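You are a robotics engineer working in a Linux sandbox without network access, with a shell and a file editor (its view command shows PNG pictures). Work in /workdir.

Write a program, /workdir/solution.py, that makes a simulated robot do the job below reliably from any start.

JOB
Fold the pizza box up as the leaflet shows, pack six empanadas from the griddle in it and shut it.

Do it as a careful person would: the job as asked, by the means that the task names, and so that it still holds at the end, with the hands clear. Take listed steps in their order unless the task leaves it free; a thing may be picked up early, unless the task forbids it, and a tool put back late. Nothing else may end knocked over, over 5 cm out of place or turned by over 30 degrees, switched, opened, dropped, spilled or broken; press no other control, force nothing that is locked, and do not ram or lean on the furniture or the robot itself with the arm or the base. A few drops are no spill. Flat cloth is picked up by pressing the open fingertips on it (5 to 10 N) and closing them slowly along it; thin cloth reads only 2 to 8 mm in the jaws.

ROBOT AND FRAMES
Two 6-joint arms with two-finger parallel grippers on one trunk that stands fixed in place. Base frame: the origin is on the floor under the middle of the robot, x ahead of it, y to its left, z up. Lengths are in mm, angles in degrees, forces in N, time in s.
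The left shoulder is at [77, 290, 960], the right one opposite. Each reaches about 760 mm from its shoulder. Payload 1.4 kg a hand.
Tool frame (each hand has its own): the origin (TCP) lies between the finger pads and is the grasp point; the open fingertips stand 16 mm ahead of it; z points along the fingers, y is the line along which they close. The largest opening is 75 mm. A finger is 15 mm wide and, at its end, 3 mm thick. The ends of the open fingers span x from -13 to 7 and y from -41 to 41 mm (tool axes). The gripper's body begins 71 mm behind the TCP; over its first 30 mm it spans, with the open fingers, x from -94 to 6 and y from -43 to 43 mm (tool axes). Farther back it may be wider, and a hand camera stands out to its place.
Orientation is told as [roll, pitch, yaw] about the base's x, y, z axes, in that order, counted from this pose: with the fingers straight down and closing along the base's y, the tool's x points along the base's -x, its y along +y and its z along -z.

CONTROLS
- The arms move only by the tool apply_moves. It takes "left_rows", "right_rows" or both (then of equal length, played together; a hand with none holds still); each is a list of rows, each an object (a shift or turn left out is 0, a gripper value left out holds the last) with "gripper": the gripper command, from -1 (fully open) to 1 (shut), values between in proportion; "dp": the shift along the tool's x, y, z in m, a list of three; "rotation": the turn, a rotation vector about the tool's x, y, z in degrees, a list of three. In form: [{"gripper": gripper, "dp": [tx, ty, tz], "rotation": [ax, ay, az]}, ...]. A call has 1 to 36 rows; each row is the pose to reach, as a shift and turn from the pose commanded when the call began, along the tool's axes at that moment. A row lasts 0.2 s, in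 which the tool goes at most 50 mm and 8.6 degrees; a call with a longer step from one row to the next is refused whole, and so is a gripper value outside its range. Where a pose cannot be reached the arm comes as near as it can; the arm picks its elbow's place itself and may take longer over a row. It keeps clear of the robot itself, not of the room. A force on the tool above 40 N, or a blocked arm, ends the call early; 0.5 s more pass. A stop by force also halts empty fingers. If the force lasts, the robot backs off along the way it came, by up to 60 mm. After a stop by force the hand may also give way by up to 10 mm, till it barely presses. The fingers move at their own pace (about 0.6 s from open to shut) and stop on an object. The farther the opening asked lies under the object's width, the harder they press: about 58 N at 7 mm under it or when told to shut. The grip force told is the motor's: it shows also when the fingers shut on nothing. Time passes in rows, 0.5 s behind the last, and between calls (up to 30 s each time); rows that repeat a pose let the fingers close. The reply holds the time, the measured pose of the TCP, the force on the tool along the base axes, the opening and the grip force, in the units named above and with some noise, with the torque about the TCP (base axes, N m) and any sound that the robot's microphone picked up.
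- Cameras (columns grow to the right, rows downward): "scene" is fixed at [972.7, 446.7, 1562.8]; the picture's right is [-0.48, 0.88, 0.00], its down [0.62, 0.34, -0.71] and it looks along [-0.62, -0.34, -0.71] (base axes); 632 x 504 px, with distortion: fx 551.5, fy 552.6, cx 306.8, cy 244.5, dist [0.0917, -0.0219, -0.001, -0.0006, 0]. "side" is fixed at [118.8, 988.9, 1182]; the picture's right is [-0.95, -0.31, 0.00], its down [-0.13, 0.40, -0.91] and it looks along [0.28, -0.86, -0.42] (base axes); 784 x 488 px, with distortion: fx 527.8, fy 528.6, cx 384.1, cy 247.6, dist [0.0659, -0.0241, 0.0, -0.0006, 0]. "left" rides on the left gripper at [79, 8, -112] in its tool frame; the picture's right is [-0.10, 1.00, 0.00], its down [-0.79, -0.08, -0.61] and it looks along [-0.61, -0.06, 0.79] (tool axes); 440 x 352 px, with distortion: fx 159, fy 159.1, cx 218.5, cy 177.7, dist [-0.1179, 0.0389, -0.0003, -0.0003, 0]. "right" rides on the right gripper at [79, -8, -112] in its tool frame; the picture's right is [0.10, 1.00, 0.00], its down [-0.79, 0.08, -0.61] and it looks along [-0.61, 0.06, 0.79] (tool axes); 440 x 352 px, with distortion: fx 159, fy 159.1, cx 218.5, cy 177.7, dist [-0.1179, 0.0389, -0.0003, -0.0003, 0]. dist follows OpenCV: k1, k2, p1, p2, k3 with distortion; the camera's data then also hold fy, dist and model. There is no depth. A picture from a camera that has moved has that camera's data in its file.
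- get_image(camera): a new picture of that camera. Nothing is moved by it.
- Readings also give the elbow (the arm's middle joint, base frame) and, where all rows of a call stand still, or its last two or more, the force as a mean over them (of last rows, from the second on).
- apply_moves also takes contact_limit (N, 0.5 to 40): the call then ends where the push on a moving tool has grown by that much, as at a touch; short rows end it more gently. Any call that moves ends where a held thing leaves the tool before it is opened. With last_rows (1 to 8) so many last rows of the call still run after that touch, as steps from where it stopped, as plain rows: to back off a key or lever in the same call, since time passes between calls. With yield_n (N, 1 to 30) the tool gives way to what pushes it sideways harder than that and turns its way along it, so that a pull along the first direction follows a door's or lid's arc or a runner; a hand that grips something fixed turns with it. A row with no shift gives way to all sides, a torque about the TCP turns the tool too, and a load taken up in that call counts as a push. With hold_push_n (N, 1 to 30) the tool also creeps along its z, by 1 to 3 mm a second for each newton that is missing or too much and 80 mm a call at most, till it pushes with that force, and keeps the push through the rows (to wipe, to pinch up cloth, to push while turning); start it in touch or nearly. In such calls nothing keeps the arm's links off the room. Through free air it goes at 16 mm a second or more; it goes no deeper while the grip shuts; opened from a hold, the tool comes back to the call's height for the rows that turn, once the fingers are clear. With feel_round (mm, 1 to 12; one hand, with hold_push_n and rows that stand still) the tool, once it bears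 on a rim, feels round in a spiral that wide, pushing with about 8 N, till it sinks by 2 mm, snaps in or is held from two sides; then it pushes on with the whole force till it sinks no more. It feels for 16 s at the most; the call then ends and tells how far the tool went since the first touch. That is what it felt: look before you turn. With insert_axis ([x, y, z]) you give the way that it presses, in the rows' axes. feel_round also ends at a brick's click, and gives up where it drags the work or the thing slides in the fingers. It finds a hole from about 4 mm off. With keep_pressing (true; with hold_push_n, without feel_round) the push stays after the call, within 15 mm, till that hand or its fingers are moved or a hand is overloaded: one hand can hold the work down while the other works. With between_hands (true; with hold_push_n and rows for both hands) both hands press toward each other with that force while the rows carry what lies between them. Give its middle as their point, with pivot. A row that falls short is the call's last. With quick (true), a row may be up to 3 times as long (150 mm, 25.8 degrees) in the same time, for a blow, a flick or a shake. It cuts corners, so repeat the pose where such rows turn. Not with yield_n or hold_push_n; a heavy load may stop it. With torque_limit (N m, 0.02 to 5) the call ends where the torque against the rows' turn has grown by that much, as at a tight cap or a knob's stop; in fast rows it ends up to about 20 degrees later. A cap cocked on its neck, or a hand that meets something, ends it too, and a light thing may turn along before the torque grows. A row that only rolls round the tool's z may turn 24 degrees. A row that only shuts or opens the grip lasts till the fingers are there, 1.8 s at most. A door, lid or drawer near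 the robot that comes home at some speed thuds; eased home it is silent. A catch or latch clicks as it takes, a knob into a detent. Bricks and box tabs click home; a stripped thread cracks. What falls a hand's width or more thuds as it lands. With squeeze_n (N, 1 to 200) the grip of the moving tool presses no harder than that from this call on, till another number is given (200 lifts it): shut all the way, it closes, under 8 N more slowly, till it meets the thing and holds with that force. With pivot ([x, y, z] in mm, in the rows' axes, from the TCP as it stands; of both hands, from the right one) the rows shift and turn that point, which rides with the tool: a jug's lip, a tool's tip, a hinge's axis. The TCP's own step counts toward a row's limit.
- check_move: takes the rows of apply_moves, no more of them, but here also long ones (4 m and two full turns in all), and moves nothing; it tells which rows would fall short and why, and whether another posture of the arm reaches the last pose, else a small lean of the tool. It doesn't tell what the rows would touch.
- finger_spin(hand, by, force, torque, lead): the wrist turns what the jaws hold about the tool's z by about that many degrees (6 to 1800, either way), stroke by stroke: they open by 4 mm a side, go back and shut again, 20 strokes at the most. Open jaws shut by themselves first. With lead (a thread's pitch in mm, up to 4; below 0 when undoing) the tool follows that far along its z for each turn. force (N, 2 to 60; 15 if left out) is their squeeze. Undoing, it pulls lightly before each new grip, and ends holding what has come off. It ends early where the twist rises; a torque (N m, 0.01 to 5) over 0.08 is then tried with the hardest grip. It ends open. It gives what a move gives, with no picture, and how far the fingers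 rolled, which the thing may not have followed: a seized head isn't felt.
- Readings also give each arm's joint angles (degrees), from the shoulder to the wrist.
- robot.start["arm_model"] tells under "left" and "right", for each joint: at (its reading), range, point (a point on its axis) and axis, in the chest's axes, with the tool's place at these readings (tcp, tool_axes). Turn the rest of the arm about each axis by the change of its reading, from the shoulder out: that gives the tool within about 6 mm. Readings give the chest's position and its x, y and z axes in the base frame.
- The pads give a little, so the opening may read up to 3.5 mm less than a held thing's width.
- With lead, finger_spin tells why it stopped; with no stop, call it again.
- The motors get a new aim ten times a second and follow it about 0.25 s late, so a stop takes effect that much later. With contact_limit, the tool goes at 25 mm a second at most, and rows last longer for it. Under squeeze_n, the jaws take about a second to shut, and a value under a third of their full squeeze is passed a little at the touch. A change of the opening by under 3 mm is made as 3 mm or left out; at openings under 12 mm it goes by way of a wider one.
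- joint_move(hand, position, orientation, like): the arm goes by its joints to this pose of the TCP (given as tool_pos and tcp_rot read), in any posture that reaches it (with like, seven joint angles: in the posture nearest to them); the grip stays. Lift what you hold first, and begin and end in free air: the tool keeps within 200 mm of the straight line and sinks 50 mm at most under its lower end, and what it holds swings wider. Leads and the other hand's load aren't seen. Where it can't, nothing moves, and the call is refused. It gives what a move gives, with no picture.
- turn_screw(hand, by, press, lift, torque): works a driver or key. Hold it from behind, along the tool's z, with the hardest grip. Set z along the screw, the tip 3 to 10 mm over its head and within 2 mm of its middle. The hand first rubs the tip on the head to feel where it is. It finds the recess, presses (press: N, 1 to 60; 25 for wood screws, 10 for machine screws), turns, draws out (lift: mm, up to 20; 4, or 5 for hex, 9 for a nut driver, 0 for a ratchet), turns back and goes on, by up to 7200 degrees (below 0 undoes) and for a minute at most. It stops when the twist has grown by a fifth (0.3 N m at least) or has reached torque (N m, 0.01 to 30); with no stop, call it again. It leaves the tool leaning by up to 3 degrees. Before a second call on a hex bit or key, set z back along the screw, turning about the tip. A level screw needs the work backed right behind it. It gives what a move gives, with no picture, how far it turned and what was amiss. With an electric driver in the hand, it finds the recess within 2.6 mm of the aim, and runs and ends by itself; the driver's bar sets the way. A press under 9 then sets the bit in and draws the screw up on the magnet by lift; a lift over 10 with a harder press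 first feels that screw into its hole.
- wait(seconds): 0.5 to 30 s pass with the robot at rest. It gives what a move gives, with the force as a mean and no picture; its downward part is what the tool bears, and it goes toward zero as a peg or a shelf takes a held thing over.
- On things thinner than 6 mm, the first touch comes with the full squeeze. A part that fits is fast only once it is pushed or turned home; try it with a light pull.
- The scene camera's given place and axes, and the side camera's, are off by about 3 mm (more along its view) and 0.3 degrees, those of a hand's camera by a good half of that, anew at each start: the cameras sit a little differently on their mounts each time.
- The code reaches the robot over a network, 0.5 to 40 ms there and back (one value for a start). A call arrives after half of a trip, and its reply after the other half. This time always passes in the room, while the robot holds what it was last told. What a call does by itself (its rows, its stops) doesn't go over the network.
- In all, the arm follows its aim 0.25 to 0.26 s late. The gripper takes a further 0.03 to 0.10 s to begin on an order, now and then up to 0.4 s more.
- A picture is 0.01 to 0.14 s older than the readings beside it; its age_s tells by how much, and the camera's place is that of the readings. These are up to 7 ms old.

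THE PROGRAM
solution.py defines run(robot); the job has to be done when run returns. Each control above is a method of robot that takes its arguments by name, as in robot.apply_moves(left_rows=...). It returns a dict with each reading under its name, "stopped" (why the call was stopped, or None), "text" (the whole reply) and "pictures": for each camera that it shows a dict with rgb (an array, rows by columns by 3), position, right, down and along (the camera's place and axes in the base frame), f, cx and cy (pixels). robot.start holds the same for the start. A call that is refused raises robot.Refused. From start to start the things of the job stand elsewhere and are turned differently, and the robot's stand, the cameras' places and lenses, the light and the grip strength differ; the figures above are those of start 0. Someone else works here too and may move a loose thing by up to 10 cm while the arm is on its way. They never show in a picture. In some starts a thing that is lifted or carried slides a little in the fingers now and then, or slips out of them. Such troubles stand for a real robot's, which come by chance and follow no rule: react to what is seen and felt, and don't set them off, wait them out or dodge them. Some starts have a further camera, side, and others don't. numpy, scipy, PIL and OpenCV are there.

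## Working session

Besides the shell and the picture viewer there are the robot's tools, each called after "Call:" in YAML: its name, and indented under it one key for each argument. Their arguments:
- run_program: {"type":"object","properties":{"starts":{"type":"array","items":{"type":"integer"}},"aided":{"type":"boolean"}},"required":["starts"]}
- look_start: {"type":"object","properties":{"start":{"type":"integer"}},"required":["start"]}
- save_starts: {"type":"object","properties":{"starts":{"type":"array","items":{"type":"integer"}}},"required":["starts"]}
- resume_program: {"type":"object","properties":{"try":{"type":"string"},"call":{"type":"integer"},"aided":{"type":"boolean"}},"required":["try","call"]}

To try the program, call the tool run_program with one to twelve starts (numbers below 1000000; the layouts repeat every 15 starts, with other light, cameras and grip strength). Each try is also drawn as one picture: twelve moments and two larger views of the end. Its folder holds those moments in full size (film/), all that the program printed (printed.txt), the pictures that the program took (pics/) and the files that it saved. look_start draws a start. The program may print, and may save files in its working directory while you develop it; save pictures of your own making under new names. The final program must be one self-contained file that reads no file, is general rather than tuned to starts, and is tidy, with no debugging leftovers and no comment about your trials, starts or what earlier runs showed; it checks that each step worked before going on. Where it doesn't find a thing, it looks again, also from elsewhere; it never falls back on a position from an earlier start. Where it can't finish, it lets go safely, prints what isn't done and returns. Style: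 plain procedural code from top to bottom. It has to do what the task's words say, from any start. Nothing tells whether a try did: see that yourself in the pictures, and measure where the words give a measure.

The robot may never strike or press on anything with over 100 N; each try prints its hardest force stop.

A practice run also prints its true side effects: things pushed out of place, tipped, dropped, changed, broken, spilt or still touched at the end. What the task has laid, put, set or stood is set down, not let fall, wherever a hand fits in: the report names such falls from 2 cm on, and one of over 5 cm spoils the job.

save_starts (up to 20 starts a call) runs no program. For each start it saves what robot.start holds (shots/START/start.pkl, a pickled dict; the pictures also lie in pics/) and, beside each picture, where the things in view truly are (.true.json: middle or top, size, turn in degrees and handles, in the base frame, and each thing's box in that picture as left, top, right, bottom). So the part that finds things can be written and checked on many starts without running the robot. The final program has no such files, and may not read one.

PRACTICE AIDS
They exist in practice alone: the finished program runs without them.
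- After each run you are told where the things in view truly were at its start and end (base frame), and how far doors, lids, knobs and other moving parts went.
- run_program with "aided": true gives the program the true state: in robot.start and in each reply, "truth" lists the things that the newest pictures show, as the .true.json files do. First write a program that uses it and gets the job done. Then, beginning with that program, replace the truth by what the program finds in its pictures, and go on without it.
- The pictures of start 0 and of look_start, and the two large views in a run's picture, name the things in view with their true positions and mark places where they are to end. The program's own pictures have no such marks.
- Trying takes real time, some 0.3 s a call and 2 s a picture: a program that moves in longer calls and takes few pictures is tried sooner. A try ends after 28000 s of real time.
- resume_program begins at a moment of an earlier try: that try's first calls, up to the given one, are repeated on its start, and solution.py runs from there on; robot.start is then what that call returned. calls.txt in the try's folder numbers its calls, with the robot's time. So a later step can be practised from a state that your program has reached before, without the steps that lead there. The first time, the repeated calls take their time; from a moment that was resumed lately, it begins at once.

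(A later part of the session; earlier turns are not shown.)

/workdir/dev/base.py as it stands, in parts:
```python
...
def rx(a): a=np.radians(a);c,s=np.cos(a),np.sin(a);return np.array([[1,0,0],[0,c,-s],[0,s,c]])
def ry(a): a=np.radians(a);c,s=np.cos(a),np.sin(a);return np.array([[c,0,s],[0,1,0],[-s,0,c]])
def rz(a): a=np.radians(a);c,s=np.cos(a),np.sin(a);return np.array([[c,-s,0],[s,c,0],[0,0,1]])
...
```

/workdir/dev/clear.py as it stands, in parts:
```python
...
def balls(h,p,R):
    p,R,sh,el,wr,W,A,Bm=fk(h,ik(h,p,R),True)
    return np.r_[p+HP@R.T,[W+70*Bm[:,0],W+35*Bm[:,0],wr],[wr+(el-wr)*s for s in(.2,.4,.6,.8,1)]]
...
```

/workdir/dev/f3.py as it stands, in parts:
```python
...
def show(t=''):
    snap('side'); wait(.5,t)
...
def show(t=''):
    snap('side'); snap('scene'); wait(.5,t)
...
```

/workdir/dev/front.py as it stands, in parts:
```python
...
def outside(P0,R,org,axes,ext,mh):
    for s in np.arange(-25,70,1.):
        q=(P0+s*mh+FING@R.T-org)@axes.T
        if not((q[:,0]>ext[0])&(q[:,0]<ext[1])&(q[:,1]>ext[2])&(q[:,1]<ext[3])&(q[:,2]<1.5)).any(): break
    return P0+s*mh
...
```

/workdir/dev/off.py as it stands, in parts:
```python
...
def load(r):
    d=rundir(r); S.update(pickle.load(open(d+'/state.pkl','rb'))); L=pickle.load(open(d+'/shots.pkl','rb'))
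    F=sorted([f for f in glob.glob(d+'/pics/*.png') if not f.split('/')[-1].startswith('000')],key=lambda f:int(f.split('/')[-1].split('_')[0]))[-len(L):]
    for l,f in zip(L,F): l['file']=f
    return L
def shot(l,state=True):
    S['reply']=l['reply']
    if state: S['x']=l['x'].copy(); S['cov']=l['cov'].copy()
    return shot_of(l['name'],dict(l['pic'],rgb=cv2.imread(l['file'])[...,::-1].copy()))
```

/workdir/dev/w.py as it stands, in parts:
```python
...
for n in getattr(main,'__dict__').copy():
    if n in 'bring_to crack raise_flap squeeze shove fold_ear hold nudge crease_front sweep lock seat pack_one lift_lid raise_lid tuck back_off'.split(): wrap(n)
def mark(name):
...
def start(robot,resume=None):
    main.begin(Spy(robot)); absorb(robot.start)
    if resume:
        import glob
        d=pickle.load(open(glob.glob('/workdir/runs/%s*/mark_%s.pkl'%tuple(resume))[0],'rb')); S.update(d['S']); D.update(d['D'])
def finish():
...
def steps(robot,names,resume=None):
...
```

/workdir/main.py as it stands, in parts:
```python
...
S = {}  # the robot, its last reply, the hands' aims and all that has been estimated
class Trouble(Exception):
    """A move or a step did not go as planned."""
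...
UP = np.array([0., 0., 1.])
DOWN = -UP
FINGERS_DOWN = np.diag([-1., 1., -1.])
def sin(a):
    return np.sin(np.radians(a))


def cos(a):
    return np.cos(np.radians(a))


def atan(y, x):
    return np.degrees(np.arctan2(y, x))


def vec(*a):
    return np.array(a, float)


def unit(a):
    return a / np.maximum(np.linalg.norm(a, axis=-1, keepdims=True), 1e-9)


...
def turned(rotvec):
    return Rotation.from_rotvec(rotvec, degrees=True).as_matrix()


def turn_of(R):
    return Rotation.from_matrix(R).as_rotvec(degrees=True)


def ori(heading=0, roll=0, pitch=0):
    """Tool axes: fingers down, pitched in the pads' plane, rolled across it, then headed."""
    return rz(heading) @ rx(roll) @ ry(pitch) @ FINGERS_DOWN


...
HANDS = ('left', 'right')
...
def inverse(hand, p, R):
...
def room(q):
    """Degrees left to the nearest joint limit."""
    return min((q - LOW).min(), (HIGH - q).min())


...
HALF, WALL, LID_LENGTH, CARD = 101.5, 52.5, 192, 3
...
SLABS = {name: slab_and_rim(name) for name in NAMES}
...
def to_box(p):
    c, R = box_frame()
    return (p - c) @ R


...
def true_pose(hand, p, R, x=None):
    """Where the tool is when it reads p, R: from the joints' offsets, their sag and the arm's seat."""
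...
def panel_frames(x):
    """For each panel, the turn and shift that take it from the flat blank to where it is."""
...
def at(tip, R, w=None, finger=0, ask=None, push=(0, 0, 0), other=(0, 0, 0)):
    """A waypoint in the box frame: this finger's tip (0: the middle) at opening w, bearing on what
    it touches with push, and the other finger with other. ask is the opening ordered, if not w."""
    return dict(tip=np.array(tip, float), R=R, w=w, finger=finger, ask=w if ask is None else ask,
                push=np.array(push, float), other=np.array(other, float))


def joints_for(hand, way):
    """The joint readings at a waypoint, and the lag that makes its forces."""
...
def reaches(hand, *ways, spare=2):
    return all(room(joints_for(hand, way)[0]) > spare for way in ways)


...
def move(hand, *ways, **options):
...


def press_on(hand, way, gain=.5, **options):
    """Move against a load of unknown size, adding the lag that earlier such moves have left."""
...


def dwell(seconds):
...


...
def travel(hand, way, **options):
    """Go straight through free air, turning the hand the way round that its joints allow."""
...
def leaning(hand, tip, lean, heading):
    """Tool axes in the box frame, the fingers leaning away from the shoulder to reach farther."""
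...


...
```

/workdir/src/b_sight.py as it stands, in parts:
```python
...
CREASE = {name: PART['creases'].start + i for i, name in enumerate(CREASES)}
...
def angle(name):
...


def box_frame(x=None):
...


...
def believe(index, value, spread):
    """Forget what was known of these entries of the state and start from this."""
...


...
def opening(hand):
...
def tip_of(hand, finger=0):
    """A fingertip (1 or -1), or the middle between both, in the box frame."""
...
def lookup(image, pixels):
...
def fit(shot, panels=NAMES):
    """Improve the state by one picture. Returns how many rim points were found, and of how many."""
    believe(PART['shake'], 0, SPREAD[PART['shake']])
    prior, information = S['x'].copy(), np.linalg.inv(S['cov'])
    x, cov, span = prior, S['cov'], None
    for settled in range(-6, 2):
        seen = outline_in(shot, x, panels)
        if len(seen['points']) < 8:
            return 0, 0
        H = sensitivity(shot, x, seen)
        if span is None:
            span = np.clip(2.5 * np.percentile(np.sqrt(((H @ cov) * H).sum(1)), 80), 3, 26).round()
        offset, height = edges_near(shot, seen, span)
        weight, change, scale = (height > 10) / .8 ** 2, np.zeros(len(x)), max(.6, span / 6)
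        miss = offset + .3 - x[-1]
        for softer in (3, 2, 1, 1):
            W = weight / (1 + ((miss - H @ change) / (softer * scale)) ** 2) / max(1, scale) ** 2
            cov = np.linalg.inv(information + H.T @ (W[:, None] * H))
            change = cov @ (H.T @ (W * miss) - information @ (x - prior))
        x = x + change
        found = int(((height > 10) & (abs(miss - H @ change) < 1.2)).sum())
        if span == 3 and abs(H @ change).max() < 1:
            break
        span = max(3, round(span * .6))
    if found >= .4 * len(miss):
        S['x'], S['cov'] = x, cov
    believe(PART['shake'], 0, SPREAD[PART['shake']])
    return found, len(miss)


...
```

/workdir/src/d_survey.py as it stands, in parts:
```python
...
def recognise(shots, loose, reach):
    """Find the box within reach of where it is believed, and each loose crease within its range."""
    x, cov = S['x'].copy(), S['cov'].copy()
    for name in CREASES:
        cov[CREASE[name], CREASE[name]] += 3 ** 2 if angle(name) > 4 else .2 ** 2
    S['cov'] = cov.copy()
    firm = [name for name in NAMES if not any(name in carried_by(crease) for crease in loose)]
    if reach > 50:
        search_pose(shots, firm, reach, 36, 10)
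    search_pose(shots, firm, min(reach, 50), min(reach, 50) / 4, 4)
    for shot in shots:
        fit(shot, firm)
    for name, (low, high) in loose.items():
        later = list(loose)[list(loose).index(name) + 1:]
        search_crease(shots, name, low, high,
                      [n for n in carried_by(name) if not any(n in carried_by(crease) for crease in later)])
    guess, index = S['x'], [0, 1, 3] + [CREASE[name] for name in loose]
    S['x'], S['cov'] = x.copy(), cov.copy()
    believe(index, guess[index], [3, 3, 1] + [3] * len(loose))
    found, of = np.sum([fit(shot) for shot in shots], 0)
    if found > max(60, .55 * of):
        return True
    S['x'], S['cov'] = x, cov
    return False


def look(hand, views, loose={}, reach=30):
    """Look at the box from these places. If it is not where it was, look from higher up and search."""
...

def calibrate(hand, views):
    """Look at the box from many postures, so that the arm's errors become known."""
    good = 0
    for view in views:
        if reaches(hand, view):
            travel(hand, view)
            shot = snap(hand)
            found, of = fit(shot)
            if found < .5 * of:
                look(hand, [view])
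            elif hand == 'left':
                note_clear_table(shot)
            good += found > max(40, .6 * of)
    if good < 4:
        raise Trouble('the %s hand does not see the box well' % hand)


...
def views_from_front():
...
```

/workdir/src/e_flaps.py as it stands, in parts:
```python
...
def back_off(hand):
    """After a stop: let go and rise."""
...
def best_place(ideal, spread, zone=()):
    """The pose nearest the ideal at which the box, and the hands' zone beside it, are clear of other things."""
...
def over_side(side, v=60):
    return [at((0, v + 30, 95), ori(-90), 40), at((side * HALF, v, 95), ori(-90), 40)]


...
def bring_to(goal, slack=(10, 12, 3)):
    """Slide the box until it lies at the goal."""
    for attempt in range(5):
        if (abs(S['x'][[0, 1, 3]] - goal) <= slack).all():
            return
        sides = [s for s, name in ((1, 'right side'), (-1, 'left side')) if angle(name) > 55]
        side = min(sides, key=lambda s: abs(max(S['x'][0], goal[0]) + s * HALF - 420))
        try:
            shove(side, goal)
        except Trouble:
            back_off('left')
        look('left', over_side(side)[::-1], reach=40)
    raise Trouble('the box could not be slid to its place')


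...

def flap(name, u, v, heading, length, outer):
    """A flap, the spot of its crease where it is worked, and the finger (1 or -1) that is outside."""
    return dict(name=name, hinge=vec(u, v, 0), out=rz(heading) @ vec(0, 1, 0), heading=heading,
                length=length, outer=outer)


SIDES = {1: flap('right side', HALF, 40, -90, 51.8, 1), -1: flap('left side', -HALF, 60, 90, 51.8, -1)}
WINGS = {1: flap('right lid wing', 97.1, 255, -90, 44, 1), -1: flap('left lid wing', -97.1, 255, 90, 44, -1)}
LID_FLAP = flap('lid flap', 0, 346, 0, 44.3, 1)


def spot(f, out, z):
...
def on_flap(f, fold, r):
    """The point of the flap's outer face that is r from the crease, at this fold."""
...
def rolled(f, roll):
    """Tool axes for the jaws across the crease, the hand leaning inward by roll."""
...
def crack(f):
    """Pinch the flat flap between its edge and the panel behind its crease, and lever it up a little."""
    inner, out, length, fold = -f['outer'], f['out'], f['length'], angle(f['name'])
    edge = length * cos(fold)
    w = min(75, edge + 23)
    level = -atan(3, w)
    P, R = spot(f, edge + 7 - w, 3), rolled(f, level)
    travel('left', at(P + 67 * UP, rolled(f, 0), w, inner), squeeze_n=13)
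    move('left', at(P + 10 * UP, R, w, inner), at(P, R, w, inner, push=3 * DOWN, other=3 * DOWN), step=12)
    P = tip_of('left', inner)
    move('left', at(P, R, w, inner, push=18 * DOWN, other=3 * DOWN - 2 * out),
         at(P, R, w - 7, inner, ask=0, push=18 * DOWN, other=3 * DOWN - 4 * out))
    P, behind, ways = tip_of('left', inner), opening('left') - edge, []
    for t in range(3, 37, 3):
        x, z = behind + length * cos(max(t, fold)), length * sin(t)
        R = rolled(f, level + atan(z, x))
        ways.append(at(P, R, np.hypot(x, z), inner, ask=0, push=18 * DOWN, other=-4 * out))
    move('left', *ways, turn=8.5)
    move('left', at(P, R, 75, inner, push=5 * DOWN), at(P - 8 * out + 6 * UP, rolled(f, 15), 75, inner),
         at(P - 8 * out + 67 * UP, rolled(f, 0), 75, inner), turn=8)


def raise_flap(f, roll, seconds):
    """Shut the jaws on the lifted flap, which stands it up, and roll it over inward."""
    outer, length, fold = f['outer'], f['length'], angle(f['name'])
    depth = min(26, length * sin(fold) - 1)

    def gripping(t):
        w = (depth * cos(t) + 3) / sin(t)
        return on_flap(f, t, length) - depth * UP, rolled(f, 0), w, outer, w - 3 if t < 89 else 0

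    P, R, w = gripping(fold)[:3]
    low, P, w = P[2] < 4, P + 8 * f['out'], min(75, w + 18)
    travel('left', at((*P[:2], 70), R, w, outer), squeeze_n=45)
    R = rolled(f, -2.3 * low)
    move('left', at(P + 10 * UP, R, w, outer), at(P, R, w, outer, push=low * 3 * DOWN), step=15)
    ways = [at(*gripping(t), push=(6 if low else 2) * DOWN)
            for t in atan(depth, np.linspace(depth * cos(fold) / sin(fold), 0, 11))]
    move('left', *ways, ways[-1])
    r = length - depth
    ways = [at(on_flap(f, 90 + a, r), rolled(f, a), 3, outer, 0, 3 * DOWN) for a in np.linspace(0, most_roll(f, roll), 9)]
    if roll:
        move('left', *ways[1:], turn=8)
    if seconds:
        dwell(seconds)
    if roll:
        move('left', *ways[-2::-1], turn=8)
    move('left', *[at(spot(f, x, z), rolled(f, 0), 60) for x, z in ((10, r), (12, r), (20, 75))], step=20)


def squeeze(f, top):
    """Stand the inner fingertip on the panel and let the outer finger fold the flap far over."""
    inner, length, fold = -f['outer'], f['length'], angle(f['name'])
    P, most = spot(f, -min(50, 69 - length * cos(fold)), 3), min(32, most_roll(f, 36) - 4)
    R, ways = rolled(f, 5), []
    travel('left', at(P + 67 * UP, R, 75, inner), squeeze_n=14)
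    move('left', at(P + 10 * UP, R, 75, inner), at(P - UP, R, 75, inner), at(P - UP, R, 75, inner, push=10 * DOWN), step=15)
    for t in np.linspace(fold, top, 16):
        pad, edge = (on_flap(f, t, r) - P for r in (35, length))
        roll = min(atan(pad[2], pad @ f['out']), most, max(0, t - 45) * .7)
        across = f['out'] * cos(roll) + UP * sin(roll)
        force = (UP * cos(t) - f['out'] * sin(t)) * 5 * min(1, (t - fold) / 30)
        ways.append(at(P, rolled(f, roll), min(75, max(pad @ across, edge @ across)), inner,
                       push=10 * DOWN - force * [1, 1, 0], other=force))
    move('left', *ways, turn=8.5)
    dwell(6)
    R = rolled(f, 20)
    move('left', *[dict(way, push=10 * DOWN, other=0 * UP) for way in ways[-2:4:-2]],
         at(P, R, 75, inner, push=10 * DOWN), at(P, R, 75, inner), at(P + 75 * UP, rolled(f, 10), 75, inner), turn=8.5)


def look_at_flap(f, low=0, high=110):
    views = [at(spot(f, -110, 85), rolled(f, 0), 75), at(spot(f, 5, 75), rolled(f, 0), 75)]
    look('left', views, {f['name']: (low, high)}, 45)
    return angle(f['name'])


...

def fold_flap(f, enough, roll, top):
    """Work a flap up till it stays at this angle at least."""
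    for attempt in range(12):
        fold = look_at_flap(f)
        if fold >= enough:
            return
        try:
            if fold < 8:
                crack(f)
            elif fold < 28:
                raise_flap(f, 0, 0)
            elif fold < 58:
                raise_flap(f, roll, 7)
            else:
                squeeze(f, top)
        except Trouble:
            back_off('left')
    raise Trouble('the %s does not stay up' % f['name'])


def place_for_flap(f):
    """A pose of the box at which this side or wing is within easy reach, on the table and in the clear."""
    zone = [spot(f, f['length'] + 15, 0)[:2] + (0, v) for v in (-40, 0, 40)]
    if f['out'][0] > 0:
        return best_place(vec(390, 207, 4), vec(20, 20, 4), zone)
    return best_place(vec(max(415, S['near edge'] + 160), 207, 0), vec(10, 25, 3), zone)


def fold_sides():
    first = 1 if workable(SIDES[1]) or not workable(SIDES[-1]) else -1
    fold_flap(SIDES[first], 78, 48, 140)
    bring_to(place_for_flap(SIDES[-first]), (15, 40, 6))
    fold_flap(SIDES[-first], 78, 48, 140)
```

```bash
cd /workdir; python3 - <<'E'
def sub(f,a,b):
    s=open(f).read(); assert a in s,(f,a); open(f,'w').write(s.replace(a,b))
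F='src/e_flaps.py'
sub(F,'''def flap(name, u, v, heading, length, outer):
    """A flap, the spot of its crease where it is worked, and the finger (1 or -1) that is outside."""
    return dict(name=name, hinge=vec(u, v, 0), out=rz(heading) @ vec(0, 1, 0), heading=heading,
                length=length, outer=outer)


SIDES = {1: flap('right side', HALF, 40, -90, 51.8, 1), -1: flap('left side', -HALF, 60, 90, 51.8, -1)}
WINGS = {1: flap('right lid wing', 97.1, 255, -90, 44, 1), -1: flap('left lid wing', -97.1, 255, 90, 44, -1)}
LID_FLAP = flap('lid flap', 0, 346, 0, 44.3, 1)
''','''def flap(name, hinge, heading, length, view):
    """A flap, the spot of its crease where it is worked, and a place from which its corners show."""
    return dict(name=name, hinge=vec(*hinge, 0), out=rz(heading) @ vec(0, 1, 0), heading=heading,
                length=length, outer=-1 if heading > 0 else 1, view=vec(*view, 115))


SIDES = {1: flap('right side', (HALF, 40), -90, 51.8, (20, 150)),
         -1: flap('left side', (-HALF, 60), 90, 51.8, (-20, 150))}
WINGS = {1: flap('right lid wing', (97.1, 255), -90, 44, (15, 170)),
         -1: flap('left lid wing', (-97.1, 255), 90, 44, (-15, 170))}
LID_FLAP = flap('lid flap', (0, 346), 0, 44.3, (90, 260))
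''')
sub(F,'''    P = tip_of('left', inner)
    move('left', at(P, R, w, inner, push=18 * DOWN, other=3 * DOWN - 2 * out),
         at(P, R, w - 7, inner, ask=0, push=18 * DOWN, other=3 * DOWN - 4 * out))
''','''    move('left', *[at(tip_of('left', inner), R, w - 8, inner, push=5 * DOWN, other=1.5 * DOWN - 1.5 * out)] * 3)
    P = tip_of('left', inner)
    move('left', at(P, R, w - 8, inner, push=18 * DOWN, other=2 * DOWN - 2 * out),
         at(P, R, w - 9, inner, ask=0, push=18 * DOWN, other=2 * DOWN - 4 * out))
''')
sub(F,'''def raise_flap(f, roll, seconds):
    """Shut the jaws on the lifted flap, which stands it up, and roll it over inward."""''','''def raise_flap(f, goal, roll, seconds):
    """Shut the jaws on the lifted flap, which stands it up, slide the box to the goal and roll the flap inward."""''')
sub(F,'''    ways = [at(*gripping(t), push=(6 if low else 2) * DOWN)
            for t in atan(depth, np.linspace(depth * cos(fold) / sin(fold), 0, 11))]
    move('left', *ways, ways[-1])
    r = length - depth
''','''    ways = [at(*gripping(t), push=(5 if low else 2) * DOWN)
            for t in atan(depth, np.linspace(depth * cos(fold) / sin(fold), 0, 13))]
    heights = [way['tip'][2] for way in ways[:1] * 2 * int(low) + ways + ways[-1:] * 2]
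    move('left', *[dict(way, tip=vec(*way['tip'][:2], z)) for way, z in zip(ways + ways[-1:] * 2, heights)])
    r = length - depth
    if opening('left') > 1.2:
        S['x'][:2] += (box_frame()[1] @ f['out'])[:2] * ((tip_of('left') - f['hinge']) @ f['out'])
        shift = np.array(goal) - S['x'][[0, 1, 3]]
        S['x'][[0, 1, 3]] += np.clip(shift, (-20, -20, -2), (20, 20, 2)) if depth < 16 else shift
        move('left', at(on_flap(f, 90, r), rolled(f, 0), 3, outer, 0, 2 * DOWN), step=12, turn=3)
''')
sub(F,"at(P - UP, R, 75, inner, push=10 * DOWN), step=15)","at(P - UP, R, 75, inner, push=14 * DOWN), step=15)")
sub(F,"push=10 * DOWN - force * [1, 1, 0]","push=14 * DOWN - force * [1, 1, 0]")
sub(F,"views = [at(spot(f, -110, 85), rolled(f, 0), 75),","views = [at(f['view'], rolled(f, 0), 75),")
sub(F,'''def fold_flap(f, enough, roll, top):
    """Work a flap up till it stays at this angle at least."""
    for attempt in range(12):
        fold = look_at_flap(f)
        if fold >= enough:
            return
''','''def fold_flap(f, enough, roll, top):
    """Work a flap up till it stays at this angle at least."""
    squeezes = 0
    for attempt in range(14):
        fold = look_at_flap(f)
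        if fold >= enough - 2 * squeezes:
            return
''')
sub(F,'''                raise_flap(f, 0, 0)
            elif fold < 58:
                raise_flap(f, roll, 7)
            else:
                squeeze(f, top)''','''                raise_flap(f, place_for_flap(f), 0, 0)
            elif fold < 64:
                raise_flap(f, place_for_flap(f), roll, 7)
            else:
                squeezes += 1
                squeeze(f, top)''')
sub(F,"    if f['out'][0] > 0:\n","    if f['out'][0] > -.5:\n")
sub(F,"78, 48, 140","79, 48, 160")
sub(F,"    return [at((0, v + 30, 95), ori(-90), 40), at((side * HALF, v, 95), ori(-90), 40)]","    return [at((side * 70, v, 100), ori(-90), 40), at((0, 150, 115), ori(-90), 40)]")
sub(F,"look('left', over_side(side)[::-1], reach=40)","look('left', over_side(side), reach=40)")
F='src/d_survey.py'
sub(F,"+= 3 ** 2 if","+= 4 ** 2 if")
sub(F,"max(60, .55 * of)","max(60, .68 * of)")
sub(F,'''def calibrate(''','''def view_of(target, R, w=None):
    """A place from which the hand's camera has this point in the middle of its free view."""
    return at(np.array(target) + R @ vec(-39, 0, -72), R, w)


def calibrate(''')
F='src/b_sight.py'
sub(F,'''        found = int(((height > 10) & (abs(miss - H @ change) < 1.2)).sum())
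''','''        found = (height > 10) & (abs(miss - H @ change) < 1.2)
''')
sub(F,'''    if found >= .4 * len(miss):
''','''    hidden = ~found & (lookup(shot['rgb'][..., 0], seen['pixels'] - 3 * seen['normal']) < 55)
    found, of = int(found.sum()), int((~hidden).sum())
    if found >= .4 * of:
''')
sub(F,"    return found, len(miss)\n","    return found, of\n")
E
cat > src/f_front.py <<'E'


# ---------------------------------------------------------------- the ears

FINGERS = np.array([[x, y * np.interp(s, [0, 16, 71], [3, 7, 22]) * (1 if x > 0 else .6), -s]
                    for s in np.linspace(0, 66, 23) for y in (-1, 1)
                    for x in (6, np.interp(s, [0, 16, 44, 66], [-6, -20, -50, -94]))])


def hold(hand, u, v, lean, heading, force, w=0):
    """Press the card onto the table at this spot. Returns the way that lets go again."""
    R = leaning(hand, (u, v, 3), lean, heading)
    P = vec(u, v, 3 + 6 * abs(R[2, 0]) + (w / 2 + 1) * abs(R[2, 1]))
    travel(hand, at((u, v, 95), R, w), squeeze_n=200)
    move(hand, at(P + 12 * UP, R, w), at(P - UP, R, w),
         *[at(P - 2 * UP, R, w, push=share * force * DOWN) for share in (0, .33, 1)], step=15)
    return [at(P, R, w), at((u, v, 95), R, w)]


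def sweep_ear(hand, side, end, R, top):
    """Push an ear round with the shut fingers, from outside the box to far inside."""
    wall, fold = (angle(SIDE_NAME[side] + part) for part in (' side', EAR_NAME[end]))
    up, inward, along = vec(side * cos(wall), 0, sin(wall)), vec(-side * sin(wall), 0, cos(wall)), vec(0, end, 0)

    def behind(t, gap, force=0):
        ear, outer = cos(t) * along + sin(t) * inward, sin(t) * along - cos(t) * inward
        away, P = unit(outer * [1, 1, 0]), 26 * up + 38 * ear
        for s in range(-25, 70):
            high, far, out = np.array([up, ear, outer]) @ (P + s * away + FINGERS @ R.T).T
            if not ((high > 0) & (high < 51) & (far > 0) & (far < 61) & (out < 1.5)).any():
                break
        return at(vec(side * HALF, end * 98.2, 1.5) + P + (s + gap) * away, R, 0, push=-force * outer)

    start, last = behind(fold, 12), behind(65, 8)
    travel(hand, at(start['tip'] + 70 * UP, R, 0), squeeze_n=200)
    move(hand, start)
    move(hand, *[behind(t, 0, .5 + t / 100) for t in np.linspace(fold, top, 15)])
    dwell(3)
    move(hand, *[behind(t, 2) for t in (120, 100, 80)], last, at(last['tip'] + 70 * UP, R, 0))


def fold_ear(hand, side, end, R, top, enough, holding):
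    """Fold one ear in while the other hand holds the box down."""
    name, holder, release = SIDE_NAME[side] + EAR_NAME[end], HANDS[hand == 'left'], None
    views = [view_of((side * 75, end * 115, 45), R, 0)]
    for attempt in range(5):
        look(hand, views, {name: (0, 120)}, 14)
        if angle(name) >= enough - 2 * attempt:
            if release:
                move(holder, *release, step=20)
            return
        try:
            release = release or hold(holder, *holding)
            sweep_ear(hand, side, end, R, min(170, top + 6 * attempt))
        except Trouble:
            back_off(hand)
            back_off(holder)
            release = None
    raise Trouble('the %s does not stay in' % name)


SIDE_NAME, EAR_NAME = {1: 'right', -1: 'left'}, {1: ' back ear', -1: ' front ear'}


def to_work_place():
    zone = [(135, v) for v in range(-160, 161, 40)] + [(u, -235) for u in (-30, 0, 30)]
    bring_to(best_place(vec(394, 207, 6), vec(10, 12, 3), zone), (7, 10, 2.5))
    travel('left', at((0, 260, 150), ori(), 0))
    calibrate('right', views_from_front())


def fold_ears():
    travel('right', at((-20, -220, 110), ori(30, 0, -10), 0))
    fold_ear('left', 1, 1, leaning('left', (100, 135, 30), 14, 0), 158, 90, (0, -140, 28, 45, 20))
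    fold_ear('left', -1, 1, ori(75), 158, 90, (0, -140, 28, 45, 20))
    travel('right', at((-60, -210, 100), leaning('right', (-60, -185, 3), 25, 90), 0))
    fold_ear('left', 1, -1, leaning('left', (100, -135, 30), 24, -70), 148, 84, (-60, -185, 25, 90, 14))
    travel('left', at((10, 80, 130), ori(), 75))
    fold_ear('right', -1, -1, leaning('right', (-100, -130, 30), 10, -30), 148, 84, (10, 55, 12, 0, 20, 75))


# ---------------------------------------------------------------- the front wall

WORK_U = -10  # where along the front wall the right hand works


def front(inward, z, u=WORK_U):
    return vec(u, inward - HALF, z)


def facing(roll):
    return ori(0, roll, -28)


def toward(fold):
    """The direction in which a front panel at this fold is pushed on."""
    return vec(0, sin(fold), cos(fold))


def on_inner_wall(wall, over, r=36):
    """A point on the inner wall's outer face, with the front wall at wall and the rest bent by over."""
    top, inner = wall + min(over, 90), wall + over
    return front(-51.2 * cos(wall) - 6.6 * cos(top) - r * cos(inner) - 3.5 * sin(inner),
                 1.5 + 51.2 * sin(wall) + 6.6 * sin(top) + r * sin(inner) - 3.5 * cos(inner))


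def nudge_left_side():
    """Push the left side in, so that it stands as upright as its crease lets it."""
    f = SIDES[-1]
    R = rolled(f, 0)
    travel('left', at(spot(f, 30, 90), R, 0))
    move('left', at(spot(f, 30, 35), R, 0), at(on_flap(f, 102, 36) + 3 * f['out'], R, 0, push=-2 * f['out']),
         at(spot(f, 30, 35), R, 0), at(spot(f, 30, 100), R, 0), step=10)


def crease_front():
    """The right hand holds the front wall down while the left tips the box up by its right side.
    The left hand keeps that side afterwards, and with it the box."""
    travel('right', at((-20, -200, 110), ori(30, 0, -20), 0))
    travel('left', at((0, 100, 120), ori(-45), 0))
    look('left', [at((0, 150, 115), ori(-90), 0)], reach=14)
    release = hold('right', -10, -127, 36, 50, 16)
    nudge_left_side()
    travel('left', at((0, 90, 125), ori(-30), 30))
    P, R, hinge = vec(HALF, 60, 20), ry(-1) @ ori(-90), vec(0, -HALF, 1.5)
    travel('left', at(P + 75 * UP, R, 50), squeeze_n=25)
    move('left', at(P, R, 50), *[at(P, R, 3, ask=0)] * 5)
    ways = [at(hinge + rx(t) @ (P - hinge), ry(-t / 6) @ rx(.8 * t) @ R, 3, ask=0, push=min(3, t / 4) * UP)
            for t in np.linspace(0, 30, 9)]
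    move('left', *ways)
    dwell(4)
    ways = [dict(way, push=0 * UP) for way in ways]
    move('left', *ways[:2:-1])
    move('right', *release, step=20)
    move('left', *ways[2::-1], at(P, R, 3, ask=0, push=20 * DOWN), squeeze_n=200)
    return [at(P, R, 3, ask=0), *[at(P, R, 40)] * 3, at(P + 90 * UP, R, 40)]


def roll_front():
    """Get under the front, stand it up and bend its upper part level over the ears."""
    fold, R, low = angle('front wall'), facing(45), 3.7

    def under(t):
        return front(-108 * cos(t) + 7.7, max(low, 108 * sin(t) - 12.7))

    travel('right', at(front(-128, 70), R, 0), squeeze_n=60)
    move('right', at(front(-128, low + 2), R, 0), at(under(fold), R, 0), step=12)
    move('right', *[at(under(t), R, 0, push=toward(t) * min(3, (t - fold) / 4)) for t in np.linspace(fold, 45, 6)], step=8)
    S['lag'] = np.zeros(6)
    for wall, over, roll, w, force in ((58, 10, 45, 0, 3), (72, 10, 45, 0, 3), (88, 12, 45, 15, 3.5), (90, 30, 45, 30, 5),
                                       (90, 50, 42, 42, 5.5), (90, 70, 36, 48, 5.5), (90, 90, 30, 48, 5.5)):
        press_on('right', at(on_inner_wall(wall, over), facing(roll), w, 1, push=force * toward(wall + over)), step=8)


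def lock_front():
    """With one finger outside the front wall, the other takes the inner wall down and against it."""
    ways = []
    for over, roll, down, inward, r in ((100, 15, 7, 2, 38), (110, 0, 8, 4, 42), (122, -3, 10, 5, 43), (135, -3, 12, 5, 44)):
        P = on_inner_wall(90, over, r)
        ways.append(at(P, facing(roll), (P[1] + HALF + 2) / cos(roll), 1, push=down * DOWN, other=(0, inward, 0)))
    move('right', *ways[:2], step=6, turn=4)
    move('right', *ways[2:], step=6)
    for down in (13, 17, 21, 24):
        move('right', at(front(29, 6), facing(-3), 32, 1, push=down * DOWN, other=(0, 5, 0)), step=6)
        if tip_of('right', 1)[2] < 10:
            break
    move('right', at(front(29, 6), facing(-3), 32, 1, push=3 * DOWN, other=(0, 5, 0)),
         *[at(front(8, 6), facing(0), 10, 1, 0, other=(0, 3, 0))] * 6, squeeze_n=200, step=8)
    shut = opening('right')
    move('right', *[at(front(20, 10), facing(0), 34, 1)] * 3, at(front(20, 100), facing(0), 34, 1))
    return shut < 12


def seat_tabs(u):
    """Draw the inner wall down in the jaws, then press on the wall's top so that the tabs go home."""
    R = facing(0)
    travel('right', at(front(4, 85), R, 30))
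    move('right', at(front(4, 12), R, 30), step=12)
    for force in (12, 24, 200):
        move('right', *[at(front(3.3, 12), R, 8, ask=0, push=min(force, 20) * DOWN)] * 10, squeeze_n=force)
    move('right', *[at(front(3.3, 11), R, 30)] * 3, at(front(3.3, 100), R, 30))
    travel('right', at((-60, -360, 160), ori(), 75))
    R = leaning('left', front(6, 54, u), 8, -90)
    travel('left', at(front(6, 100, u), R, 0), squeeze_n=200)
    move('left', at(front(6, 62, u), R, 0), at(front(6, 53, u), R, 0), step=8)
    move('left', *[at(front(6, 54, u), R, 0, push=force * DOWN) for force in (8, 14, 20, 26, 26, 26, 26)])
    move('left', at(front(6, 54, u), R, 0), at(front(6, 110, u), R, 0))
    travel('left', at((30, 120, 120), ori(-90), 40))


def fold_front():
    clicks = S['clicks']
    release = crease_front()
    look('right', [at(front(-70, 105), facing(20), 0)], {'front wall': (0, 30)}, 10)
    roll_front()
    locked = lock_front()
    move('left', *release)
    travel('left', at((30, 120, 120), ori(-90), 40))
    if not locked:
        raise Trouble('the inner wall did not go down')
    for name, fold in (('front wall', 90), ('wall top', 80), ('inner wall', 100), ('left front ear', 90),
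                       ('right front ear', 90), ('left side', 89), ('right side', 89)):
        believe(CREASE[name], fold, 1)
    for u in (55, -40, 10):
        look('right', [at(front(10, 115), ori(0, 0, -15), 30)], reach=14)
        seat_tabs(u)
        if S['clicks'] >= clicks + 2:
            return
    raise Trouble('the tabs did not click home')
E
./build; sed -i "s/fold_ear hold nudge crease_front sweep lock seat/fold_ear sweep_ear hold nudge_left_side crease_front roll_front lock_front seat_tabs/" dev/w.py
cat > solution.py <<'E'
import sys; sys.path.insert(0,'/workdir/dev')
from w import *
def run(robot): steps(robot,['find_blank','survey','fold_sides','to_work_place','fold_ears','fold_front'])
E
cat dry; sed -n 1,40p dev/base.py | grep -n "def \|class " 
```

```text
#!/usr/bin/env python3
import sys,os,pickle; sys.path[:0]=['/workdir','/workdir/dev']; os.chdir('/workdir/dev/out')
import numpy as np, ex, base, clear
from base import *
from builtins import print
class Mock:
    Refused=RuntimeError
    def __init__(s): s.start=pickle.load(open('/workdir/shots/6/start.pkl','rb')); s.start['truth']=[]; s.w={'left':75,'right':75}; s.P=None
    def rep(s):
        if s.P is None: s.P=dict(cmd)
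        r=dict(stopped=None,text='',clock=0,truth=[],pictures={c:None for c in('left','right','scene','side')})
        for h,(p,R) in s.P.items(): r.update({h+'_tool_pos':p,h+'_tcp_rot':R2rpy(R),h+'_gripper_width':s.w[h],h+'_grasp_force':0})
        return r
    def apply_moves(s,**k):
        if s.P is None: s.P=dict(C0)
        P0=dict(s.P); n=max(len(k.get(h+'_rows',[])) for h in P0); g=999; sh=999
        for i in range(n):
            for h in P0:
                if h+'_rows' in k:
                    r=k[h+'_rows'][i]; p,R=P0[h]; s.P[h]=(p+R@r['dp']*1000,R@Rot.from_rotvec(r['rotation'],degrees=True).as_matrix())
                    if 'gripper' in r: s.w[h]=67 if r['gripper']==1 and s.w[h]>60 and s.P[h][0][2]<790 else 37.5*(1-r['gripper'])
                    if margin(h,*s.P[h])<0: print('row margin',h,ik(h,*s.P[h]))
            b=[clear.balls(h,*s.P[h]) for h in P0]; g=min(g,clear.gap(*b)); sh=min(sh,*map(clear.shelf,b))
        if g<25 or sh<15: print('gap %.0f shelf %.0f'%(g,sh),[(s.P[h][0]).round() for h in P0])
        return s.rep()
    def get_image(s,**k): return s.rep()
    def wait(s,**k): return s.rep()
b0=ex.begin; C0={}
def begin(r,n=None): b0(r,n); C0.update(cmd)
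ex.begin=begin; ex.mark=lambda n:None; base.save=ex.save=lambda:None
pl=ex.plog
def plog(*a):
    if a[0]=='MARGIN': print(*a)
    pl(*a)
ex.plog=plog; ex.Far.__init__=lambda s:None
def ld(h,p,R,F,M):
    if margin(h,*loaded(h,p,R,F,M))<0: print('loaded margin',h,p,ik(h,*loaded(h,p,R,F,M)))
    return p,R
ex.loaded=ld
import solution; solution.run(Mock()); print('dry end:',open('log.txt').read().split('\n')[-2][:100])
5:def rpy2R(r): return Rot.from_euler('xyz',r,degrees=True).as_matrix()@R0
6:def R2rpy(R): return Rot.from_matrix(R@R0.T).as_euler('xyz',degrees=True)
7:def rx(a): a=np.radians(a);c,s=np.cos(a),np.sin(a);return np.array([[1,0,0],[0,c,-s],[0,s,c]])
8:def ry(a): a=np.radians(a);c,s=np.cos(a),np.sin(a);return np.array([[c,0,s],[0,1,0],[-s,0,c]])
9:def rz(a): a=np.radians(a);c,s=np.cos(a),np.sin(a);return np.array([[c,-s,0],[s,c,0],[0,0,1]])
12:def fk(h,q,full=False):
18:def ik(h,p,R):
29:def margin(h,p,R):
33:def joints(r,h): return np.array(r[h+'_joint angles'])[[0,1,3,4,5,6]]
34:def pose(r,h): return np.array(r[h+'_tool_pos']),rpy2R(r[h+'_tcp_rot'])
36:def init(robot):
39:def rows_for(h,way,step,turn):
```

```bash
cd /workdir; cat > dry <<'E'
#!/usr/bin/env python3
"dry RUN MARK step... : run steps against a perfect mock; report reach, arm gap, shelf, and travel through card"
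import sys,os,pickle,glob,traceback,collections; sys.path[:0]=['/workdir','/workdir/dev']; os.chdir('/workdir/dev/out')
import numpy as np, main, clear
from main import *
from builtins import print
np.set_printoptions(precision=0,suppress=True,linewidth=200)
d=pickle.load(open(glob.glob('/workdir/runs/%s*/mark_%s.pkl'%(sys.argv[1],sys.argv[2]))[0],'rb')); S.update(d['S'])
P=dict(S['aim']); Wd={'left':75.,'right':75.}; bad=collections.OrderedDict(); T=[0,0,0]
def where(): return '/'.join('%s:%d'%(f.name,f.lineno) for f in traceback.extract_stack() if f.filename.endswith('main.py') and f.name not in('play','move','press_on','aim_at'))[-70:]
def note(kind,v,extra=''):
    k=(where(),kind)
    if k not in bad or v<bad[k][0]: bad[k]=(v,extra)
def rep():
    r=dict(stopped=None,text='I heard: click, click' if 'seat_tabs' in where() else '',clock=0)
    for h,(p,R) in P.items(): r.update({h+'_tool_pos':p,h+'_tcp_rot':Rotation.from_matrix(R@FINGERS_DOWN).as_euler('xyz',degrees=True),h+'_gripper_width':Wd[h],h+'_grasp_force':3})
    return r
def handpts(h):
    p,R=true_pose(h,*P[h]); w=Wd[h]/2
    F=np.vstack([main.FINGERS+[0,s*w,16] for s in(-1,1)]+[[[x,y,z] for x in(-94,-45,6) for y in(-43,0,43) for z in(-71,-101)],[[95,y,-112] for y in(-20,20)]])
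    return p+F@R.T
class Mock:
    def apply_moves(s,**k):
        P0=dict(P); n=max(len(k.get(h+'_rows',[])) for h in P0); T[0]+=1; T[1]+=n*.2+.5
        for i in range(n):
            for h in P0:
                if h+'_rows' in k:
                    r=k[h+'_rows'][i]; p,R=P0[h]; old=P[h]; P[h]=(p+R@r['dp']*1000,R@turned(r['rotation']))
                    assert np.linalg.norm(old[0]-P[h][0])<50 and np.linalg.norm(turn_of(old[1].T@P[h][1]))<8.6,where()
                    if 'gripper' in r: Wd[h]=(Wd[h] if 'crack' in where() else 8 if 'lock' in where() else 2.5 if Wd[h]>1 and 'travel' not in where() else 0) if r['gripper']==1 else 37.5*(1-r['gripper'])
                    q=inverse(h,*P[h])
                    if room(q)<1: note('room '+h,room(q),q)
                    if 'travel' in where():
                        X=handpts(h)
                        if X[:,2].min()<S['x'][2]+35: note('low '+h,X[:,2].min()-S['x'][2])
                        for name,(A,t) in panel_frames(S['x']).items():
                            pl=SLABS[name][0]; dd=(((X-t)@A)@pl[:,:3].T-pl[:,3]).max(1).min()
                            if dd<10: note('card %s %s'%(h,name),dd)
            b=[clear.balls(h,*P[h]) for h in P0]; g=clear.gap(*b); sh=min(map(clear.shelf,b))
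            if g<28: note('gap',g,[to_box(P[h][0]) for h in P0])
            if sh<15: note('shelf',sh,[P[h][0] for h in P0])
        return rep()
    def wait(s,seconds): T[1]+=seconds; return rep()
S['robot']=Mock(); S['reply']=rep()
_lag=main.lag_for
def lag_for(hand,q,F,M):
    l=_lag(hand,q,F,M)
    if room(q+l)<0: note('loaded room '+hand,room(q+l),q+l)
    return 0*l
main.lag_for=lag_for
def look(hand,views,loose={},reach=0):
    for v in views:
        if reaches(hand,v): travel(hand,v); T[2]+=1
        else: note('view unreachable',0,joints_for(hand,v)[0])
main.look=look; main.calibrate=lambda h,v: look(h,list(v))
def seta(n,a): S['x'][CREASE[n]]=a
def after(name,g):
    if not hasattr(main,name): return
    f=getattr(main,name)
    def w(*a,**k): r=f(*a,**k); g(*a,**k); return r
    setattr(main,name,w)
after('crack',lambda f: seta(f['name'],12)); after('squeeze',lambda f,top: seta(f['name'],92 if 'wing' in f['name'] else 82))
after('raise_flap',lambda f,goal,roll,s: seta(f['name'],(56 if 'flap' in f['name'] else 72) if s else 35))
after('sweep_ear',lambda h,s,e,*a: seta(SIDE_NAME[s]+EAR_NAME[e],93)); after('crease_front',lambda: seta('front wall',8))
after('roll_front',lambda: seta('front wall',90))
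exec(open('/workdir/dev/dry_more.py').read())
for a in sys.argv[3:]:
    try: exec(a,vars(main)) if not a.isidentifier() else getattr(main,a)()
    except Trouble as e: print('TROUBLE',e,traceback.format_exc()[-500:]); break
    print(a,'calls %d, %.0f s, pictures %d'%tuple(T),'box',S['x'][[0,1,3]])
for (w,k),(v,e) in bad.items(): print(w,k,'%.0f'%v,e)
E
touch dev/dry_more.py; ./dry 097_start6 survey fold_sides to_work_place fold_ears fold_front
```

```text
fold_sides calls 69, 149 s, pictures 22 box [414. 207.   0.]
to_work_place calls 85, 186 s, pictures 34 box [393. 207.   6.]
fold_ears calls 124, 278 s, pictures 42 box [393. 207.   6.]
fold_front calls 168, 366 s, pictures 44 box [393. 207.   6.]
/raise_flap:955/most_roll:903/reaches:555/<genexpr>:555/joints_for:551 loaded room left -7 [ 11.  68.  68.  95.  83. -82.]
fold_ears:1110/fold_ear:1086/hold:1047/travel:652 gap 19 [array([  61., -132.,  137.]), array([ -65., -190.,  109.])]
fold_ears:1110/fold_ear:1086/hold:1048 gap 26 [array([  61., -132.,  137.]), array([ -65., -190.,   96.])]
fold_ears:1110/fold_ear:1087/sweep_ear:1070 gap 28 [array([  73., -123.,   46.]), array([ -65., -189.,   18.])]
fold_ears:1110/fold_ear:1087/sweep_ear:1072 gap 28 [array([  71., -122.,   46.]), array([ -65., -189.,   18.])]
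fold_ears:1110/fold_ear:1083 gap 19 [array([  61., -132.,  137.]), array([ -65., -190.,  109.])]
fold_ears:1111/travel:652 gap 26 [array([  58., -117.,  137.]), array([ -65., -190.,  109.])]
fold_front:1226/crease_front:1156/nudge_left_side:1145 gap 27 [array([-96.,  60.,  54.]), array([ -17., -134.,   18.])]
fold_front:1229/lock_front:1194 gap 27 [array([103.,  57.,  37.]), array([-18., -80.,  56.])]
fold_front:1229/lock_front:1195 gap 19 [array([103.,  57.,  37.]), array([-18., -83.,  39.])]
fold_front:1229/lock_front:1197 gap 16 [array([103.,  57.,  37.]), array([-18., -89.,  21.])]
fold_front:1229/lock_front:1200 gap 16 [array([103.,  57.,  37.]), array([-18., -89.,  21.])]
fold_front:1229/lock_front:1203 gap 25 [array([103.,  57.,  37.]), array([ -18., -100.,   24.])]
fold_front:1230 gap 25 [array([103.,  58., 127.]), array([ -18., -100.,  114.])]
fold_front:1231/travel:652 gap 23 [array([ 89.,  69., 129.]), array([ -18., -100.,  114.])]
fold_front:1238/reaches:555/<genexpr>:555/joints_for:551 loaded room right -11 [ 51.  73.  14.  82. 100.  43.]
fold_front:1238/joints_for:551 loaded room right -11 [ 51.  73.  14.  82. 100.  43.]
fold_front:1238 view unreachable 0 [ 51.  73.  14.  82. 100.  43.]
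```

```bash
cd /workdir; cat > ed.py <<'E'
def sub(f,a,b,n=None):
    f='/workdir/src/'+[x for x in __import__('os').listdir('/workdir/src') if x.startswith(f)][0]
    s=open(f).read(); assert a in s,(f,a); open(f,'w').write(s.replace(a,b))
E
python3 - <<'E'
from ed import sub
sub('d',"vec(-39, 0, -72)","vec(-15, 0, -75)")
sub('f',"views = [view_of((side * 75, end * 115, 45), R, 0)]","views = [view_of((side * 88, end * 112, 45), R, 0)]")
sub('f',"vec(HALF, 60, 20), ry(-1)","vec(HALF, 72, 20), ry(-1)")
sub('f',"at(front(20, 100), facing(0), 34, 1))\n","at(front(20, 75), facing(0), 34, 1))\n    travel('right', at(front(-110, 110), facing(0), 30))\n")
sub('f',"look('right', [at(front(10, 115), ori(0, 0, -15), 30)], reach=14)","look('left', [at((20, 10, 125), ori(-90, 0, -10), 40)], reach=14)\n        travel('left', at((30, 130, 130), ori(-90), 40))")
sub('f',"    move('left', at(front(6, 54, u), R, 0), at(front(6, 110, u), R, 0))\n    travel('left', at((30, 120, 120), ori(-90), 40))\n","    move('left', at(front(6, 54, u), R, 0), at(front(6, 110, u), R, 0))\n")
sub('f',"    move('left', *release)\n    travel('left', at((30, 120, 120), ori(-90), 40))\n","    move('left', *release)\n")
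E
./build;./dry 097_start6 survey fold_sides to_work_place fold_ears fold_front; ./dry 097_start0 survey fold_sides to_work_place fold_ears fold_front
```

```text
fold_sides calls 69, 149 s, pictures 22 box [414. 207.   0.]
to_work_place calls 85, 186 s, pictures 34 box [393. 207.   6.]
fold_ears calls 124, 278 s, pictures 42 box [393. 207.   6.]
fold_front calls 169, 368 s, pictures 45 box [393. 207.   6.]
/raise_flap:955/most_roll:903/reaches:555/<genexpr>:555/joints_for:551 loaded room left -7 [ 11.  68.  68.  95.  83. -82.]
fold_ears:1110/fold_ear:1087/sweep_ear:1070 gap 28 [array([  73., -123.,   46.]), array([ -65., -189.,   18.])]
fold_ears:1110/fold_ear:1087/sweep_ear:1072 gap 28 [array([  71., -122.,   46.]), array([ -65., -189.,   18.])]
fold_front:1226/crease_front:1156/nudge_left_side:1145 gap 27 [array([-96.,  60.,  54.]), array([ -17., -134.,   18.])]
fold_front:1229/lock_front:1195 gap 24 [array([103.,  69.,  37.]), array([-18., -83.,  39.])]
fold_front:1229/lock_front:1197 gap 22 [array([103.,  69.,  37.]), array([-18., -89.,  21.])]
fold_front:1229/lock_front:1200 gap 22 [array([103.,  69.,  37.]), array([-18., -89.,  21.])]
fold_front:1229/lock_front:1204/travel:652 card right inner wall -1 
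fold_sides calls 69, 146 s, pictures 22 box [411. 231.   2.]
to_work_place calls 85, 183 s, pictures 34 box [381. 207.   2.]
fold_ears calls 124, 275 s, pictures 42 box [381. 207.   2.]
fold_front calls 169, 365 s, pictures 45 box [381. 207.   2.]
fold_ears:1110/fold_ear:1086/hold:1047/travel:652 gap 22 [array([  62., -111.,  137.]), array([ -57., -189.,  112.])]
fold_ears:1110/fold_ear:1086/hold:1048 gap 22 [array([  62., -111.,  137.]), array([ -57., -189.,   99.])]
fold_ears:1110/fold_ear:1087/sweep_ear:1070 gap 17 [array([  77., -135.,   51.]), array([ -57., -189.,   20.])]
fold_ears:1110/fold_ear:1087/sweep_ear:1072 gap 16 [array([  79., -141.,   51.]), array([ -57., -189.,   20.])]
fold_ears:1110/fold_ear:1083 gap 22 [array([  62., -111.,  137.]), array([ -57., -189.,  112.])]
fold_ears:1111/travel:652 gap 26 [array([ 58., -97., 137.]), array([ -57., -189.,  112.])]
fold_ears:1112/fold_ear:1087/sweep_ear:1069 shelf 6 [array([388., 263., 759.]), array([246.,  65., 780.])]
fold_ears:1112/fold_ear:1087/sweep_ear:1070 shelf 11 [array([388., 263., 759.]), array([258.,  65., 780.])]
fold_front:1229/lock_front:1195 gap 21 [array([103.,  72.,  37.]), array([-11., -80.,  41.])]
fold_front:1229/lock_front:1197 gap 19 [array([103.,  72.,  37.]), array([-11., -87.,  23.])]
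fold_front:1229/lock_front:1200 gap 19 [array([103.,  72.,  37.]), array([-11., -87.,  23.])]
fold_front:1229/lock_front:1204/travel:652 card right inner wall -1 
```

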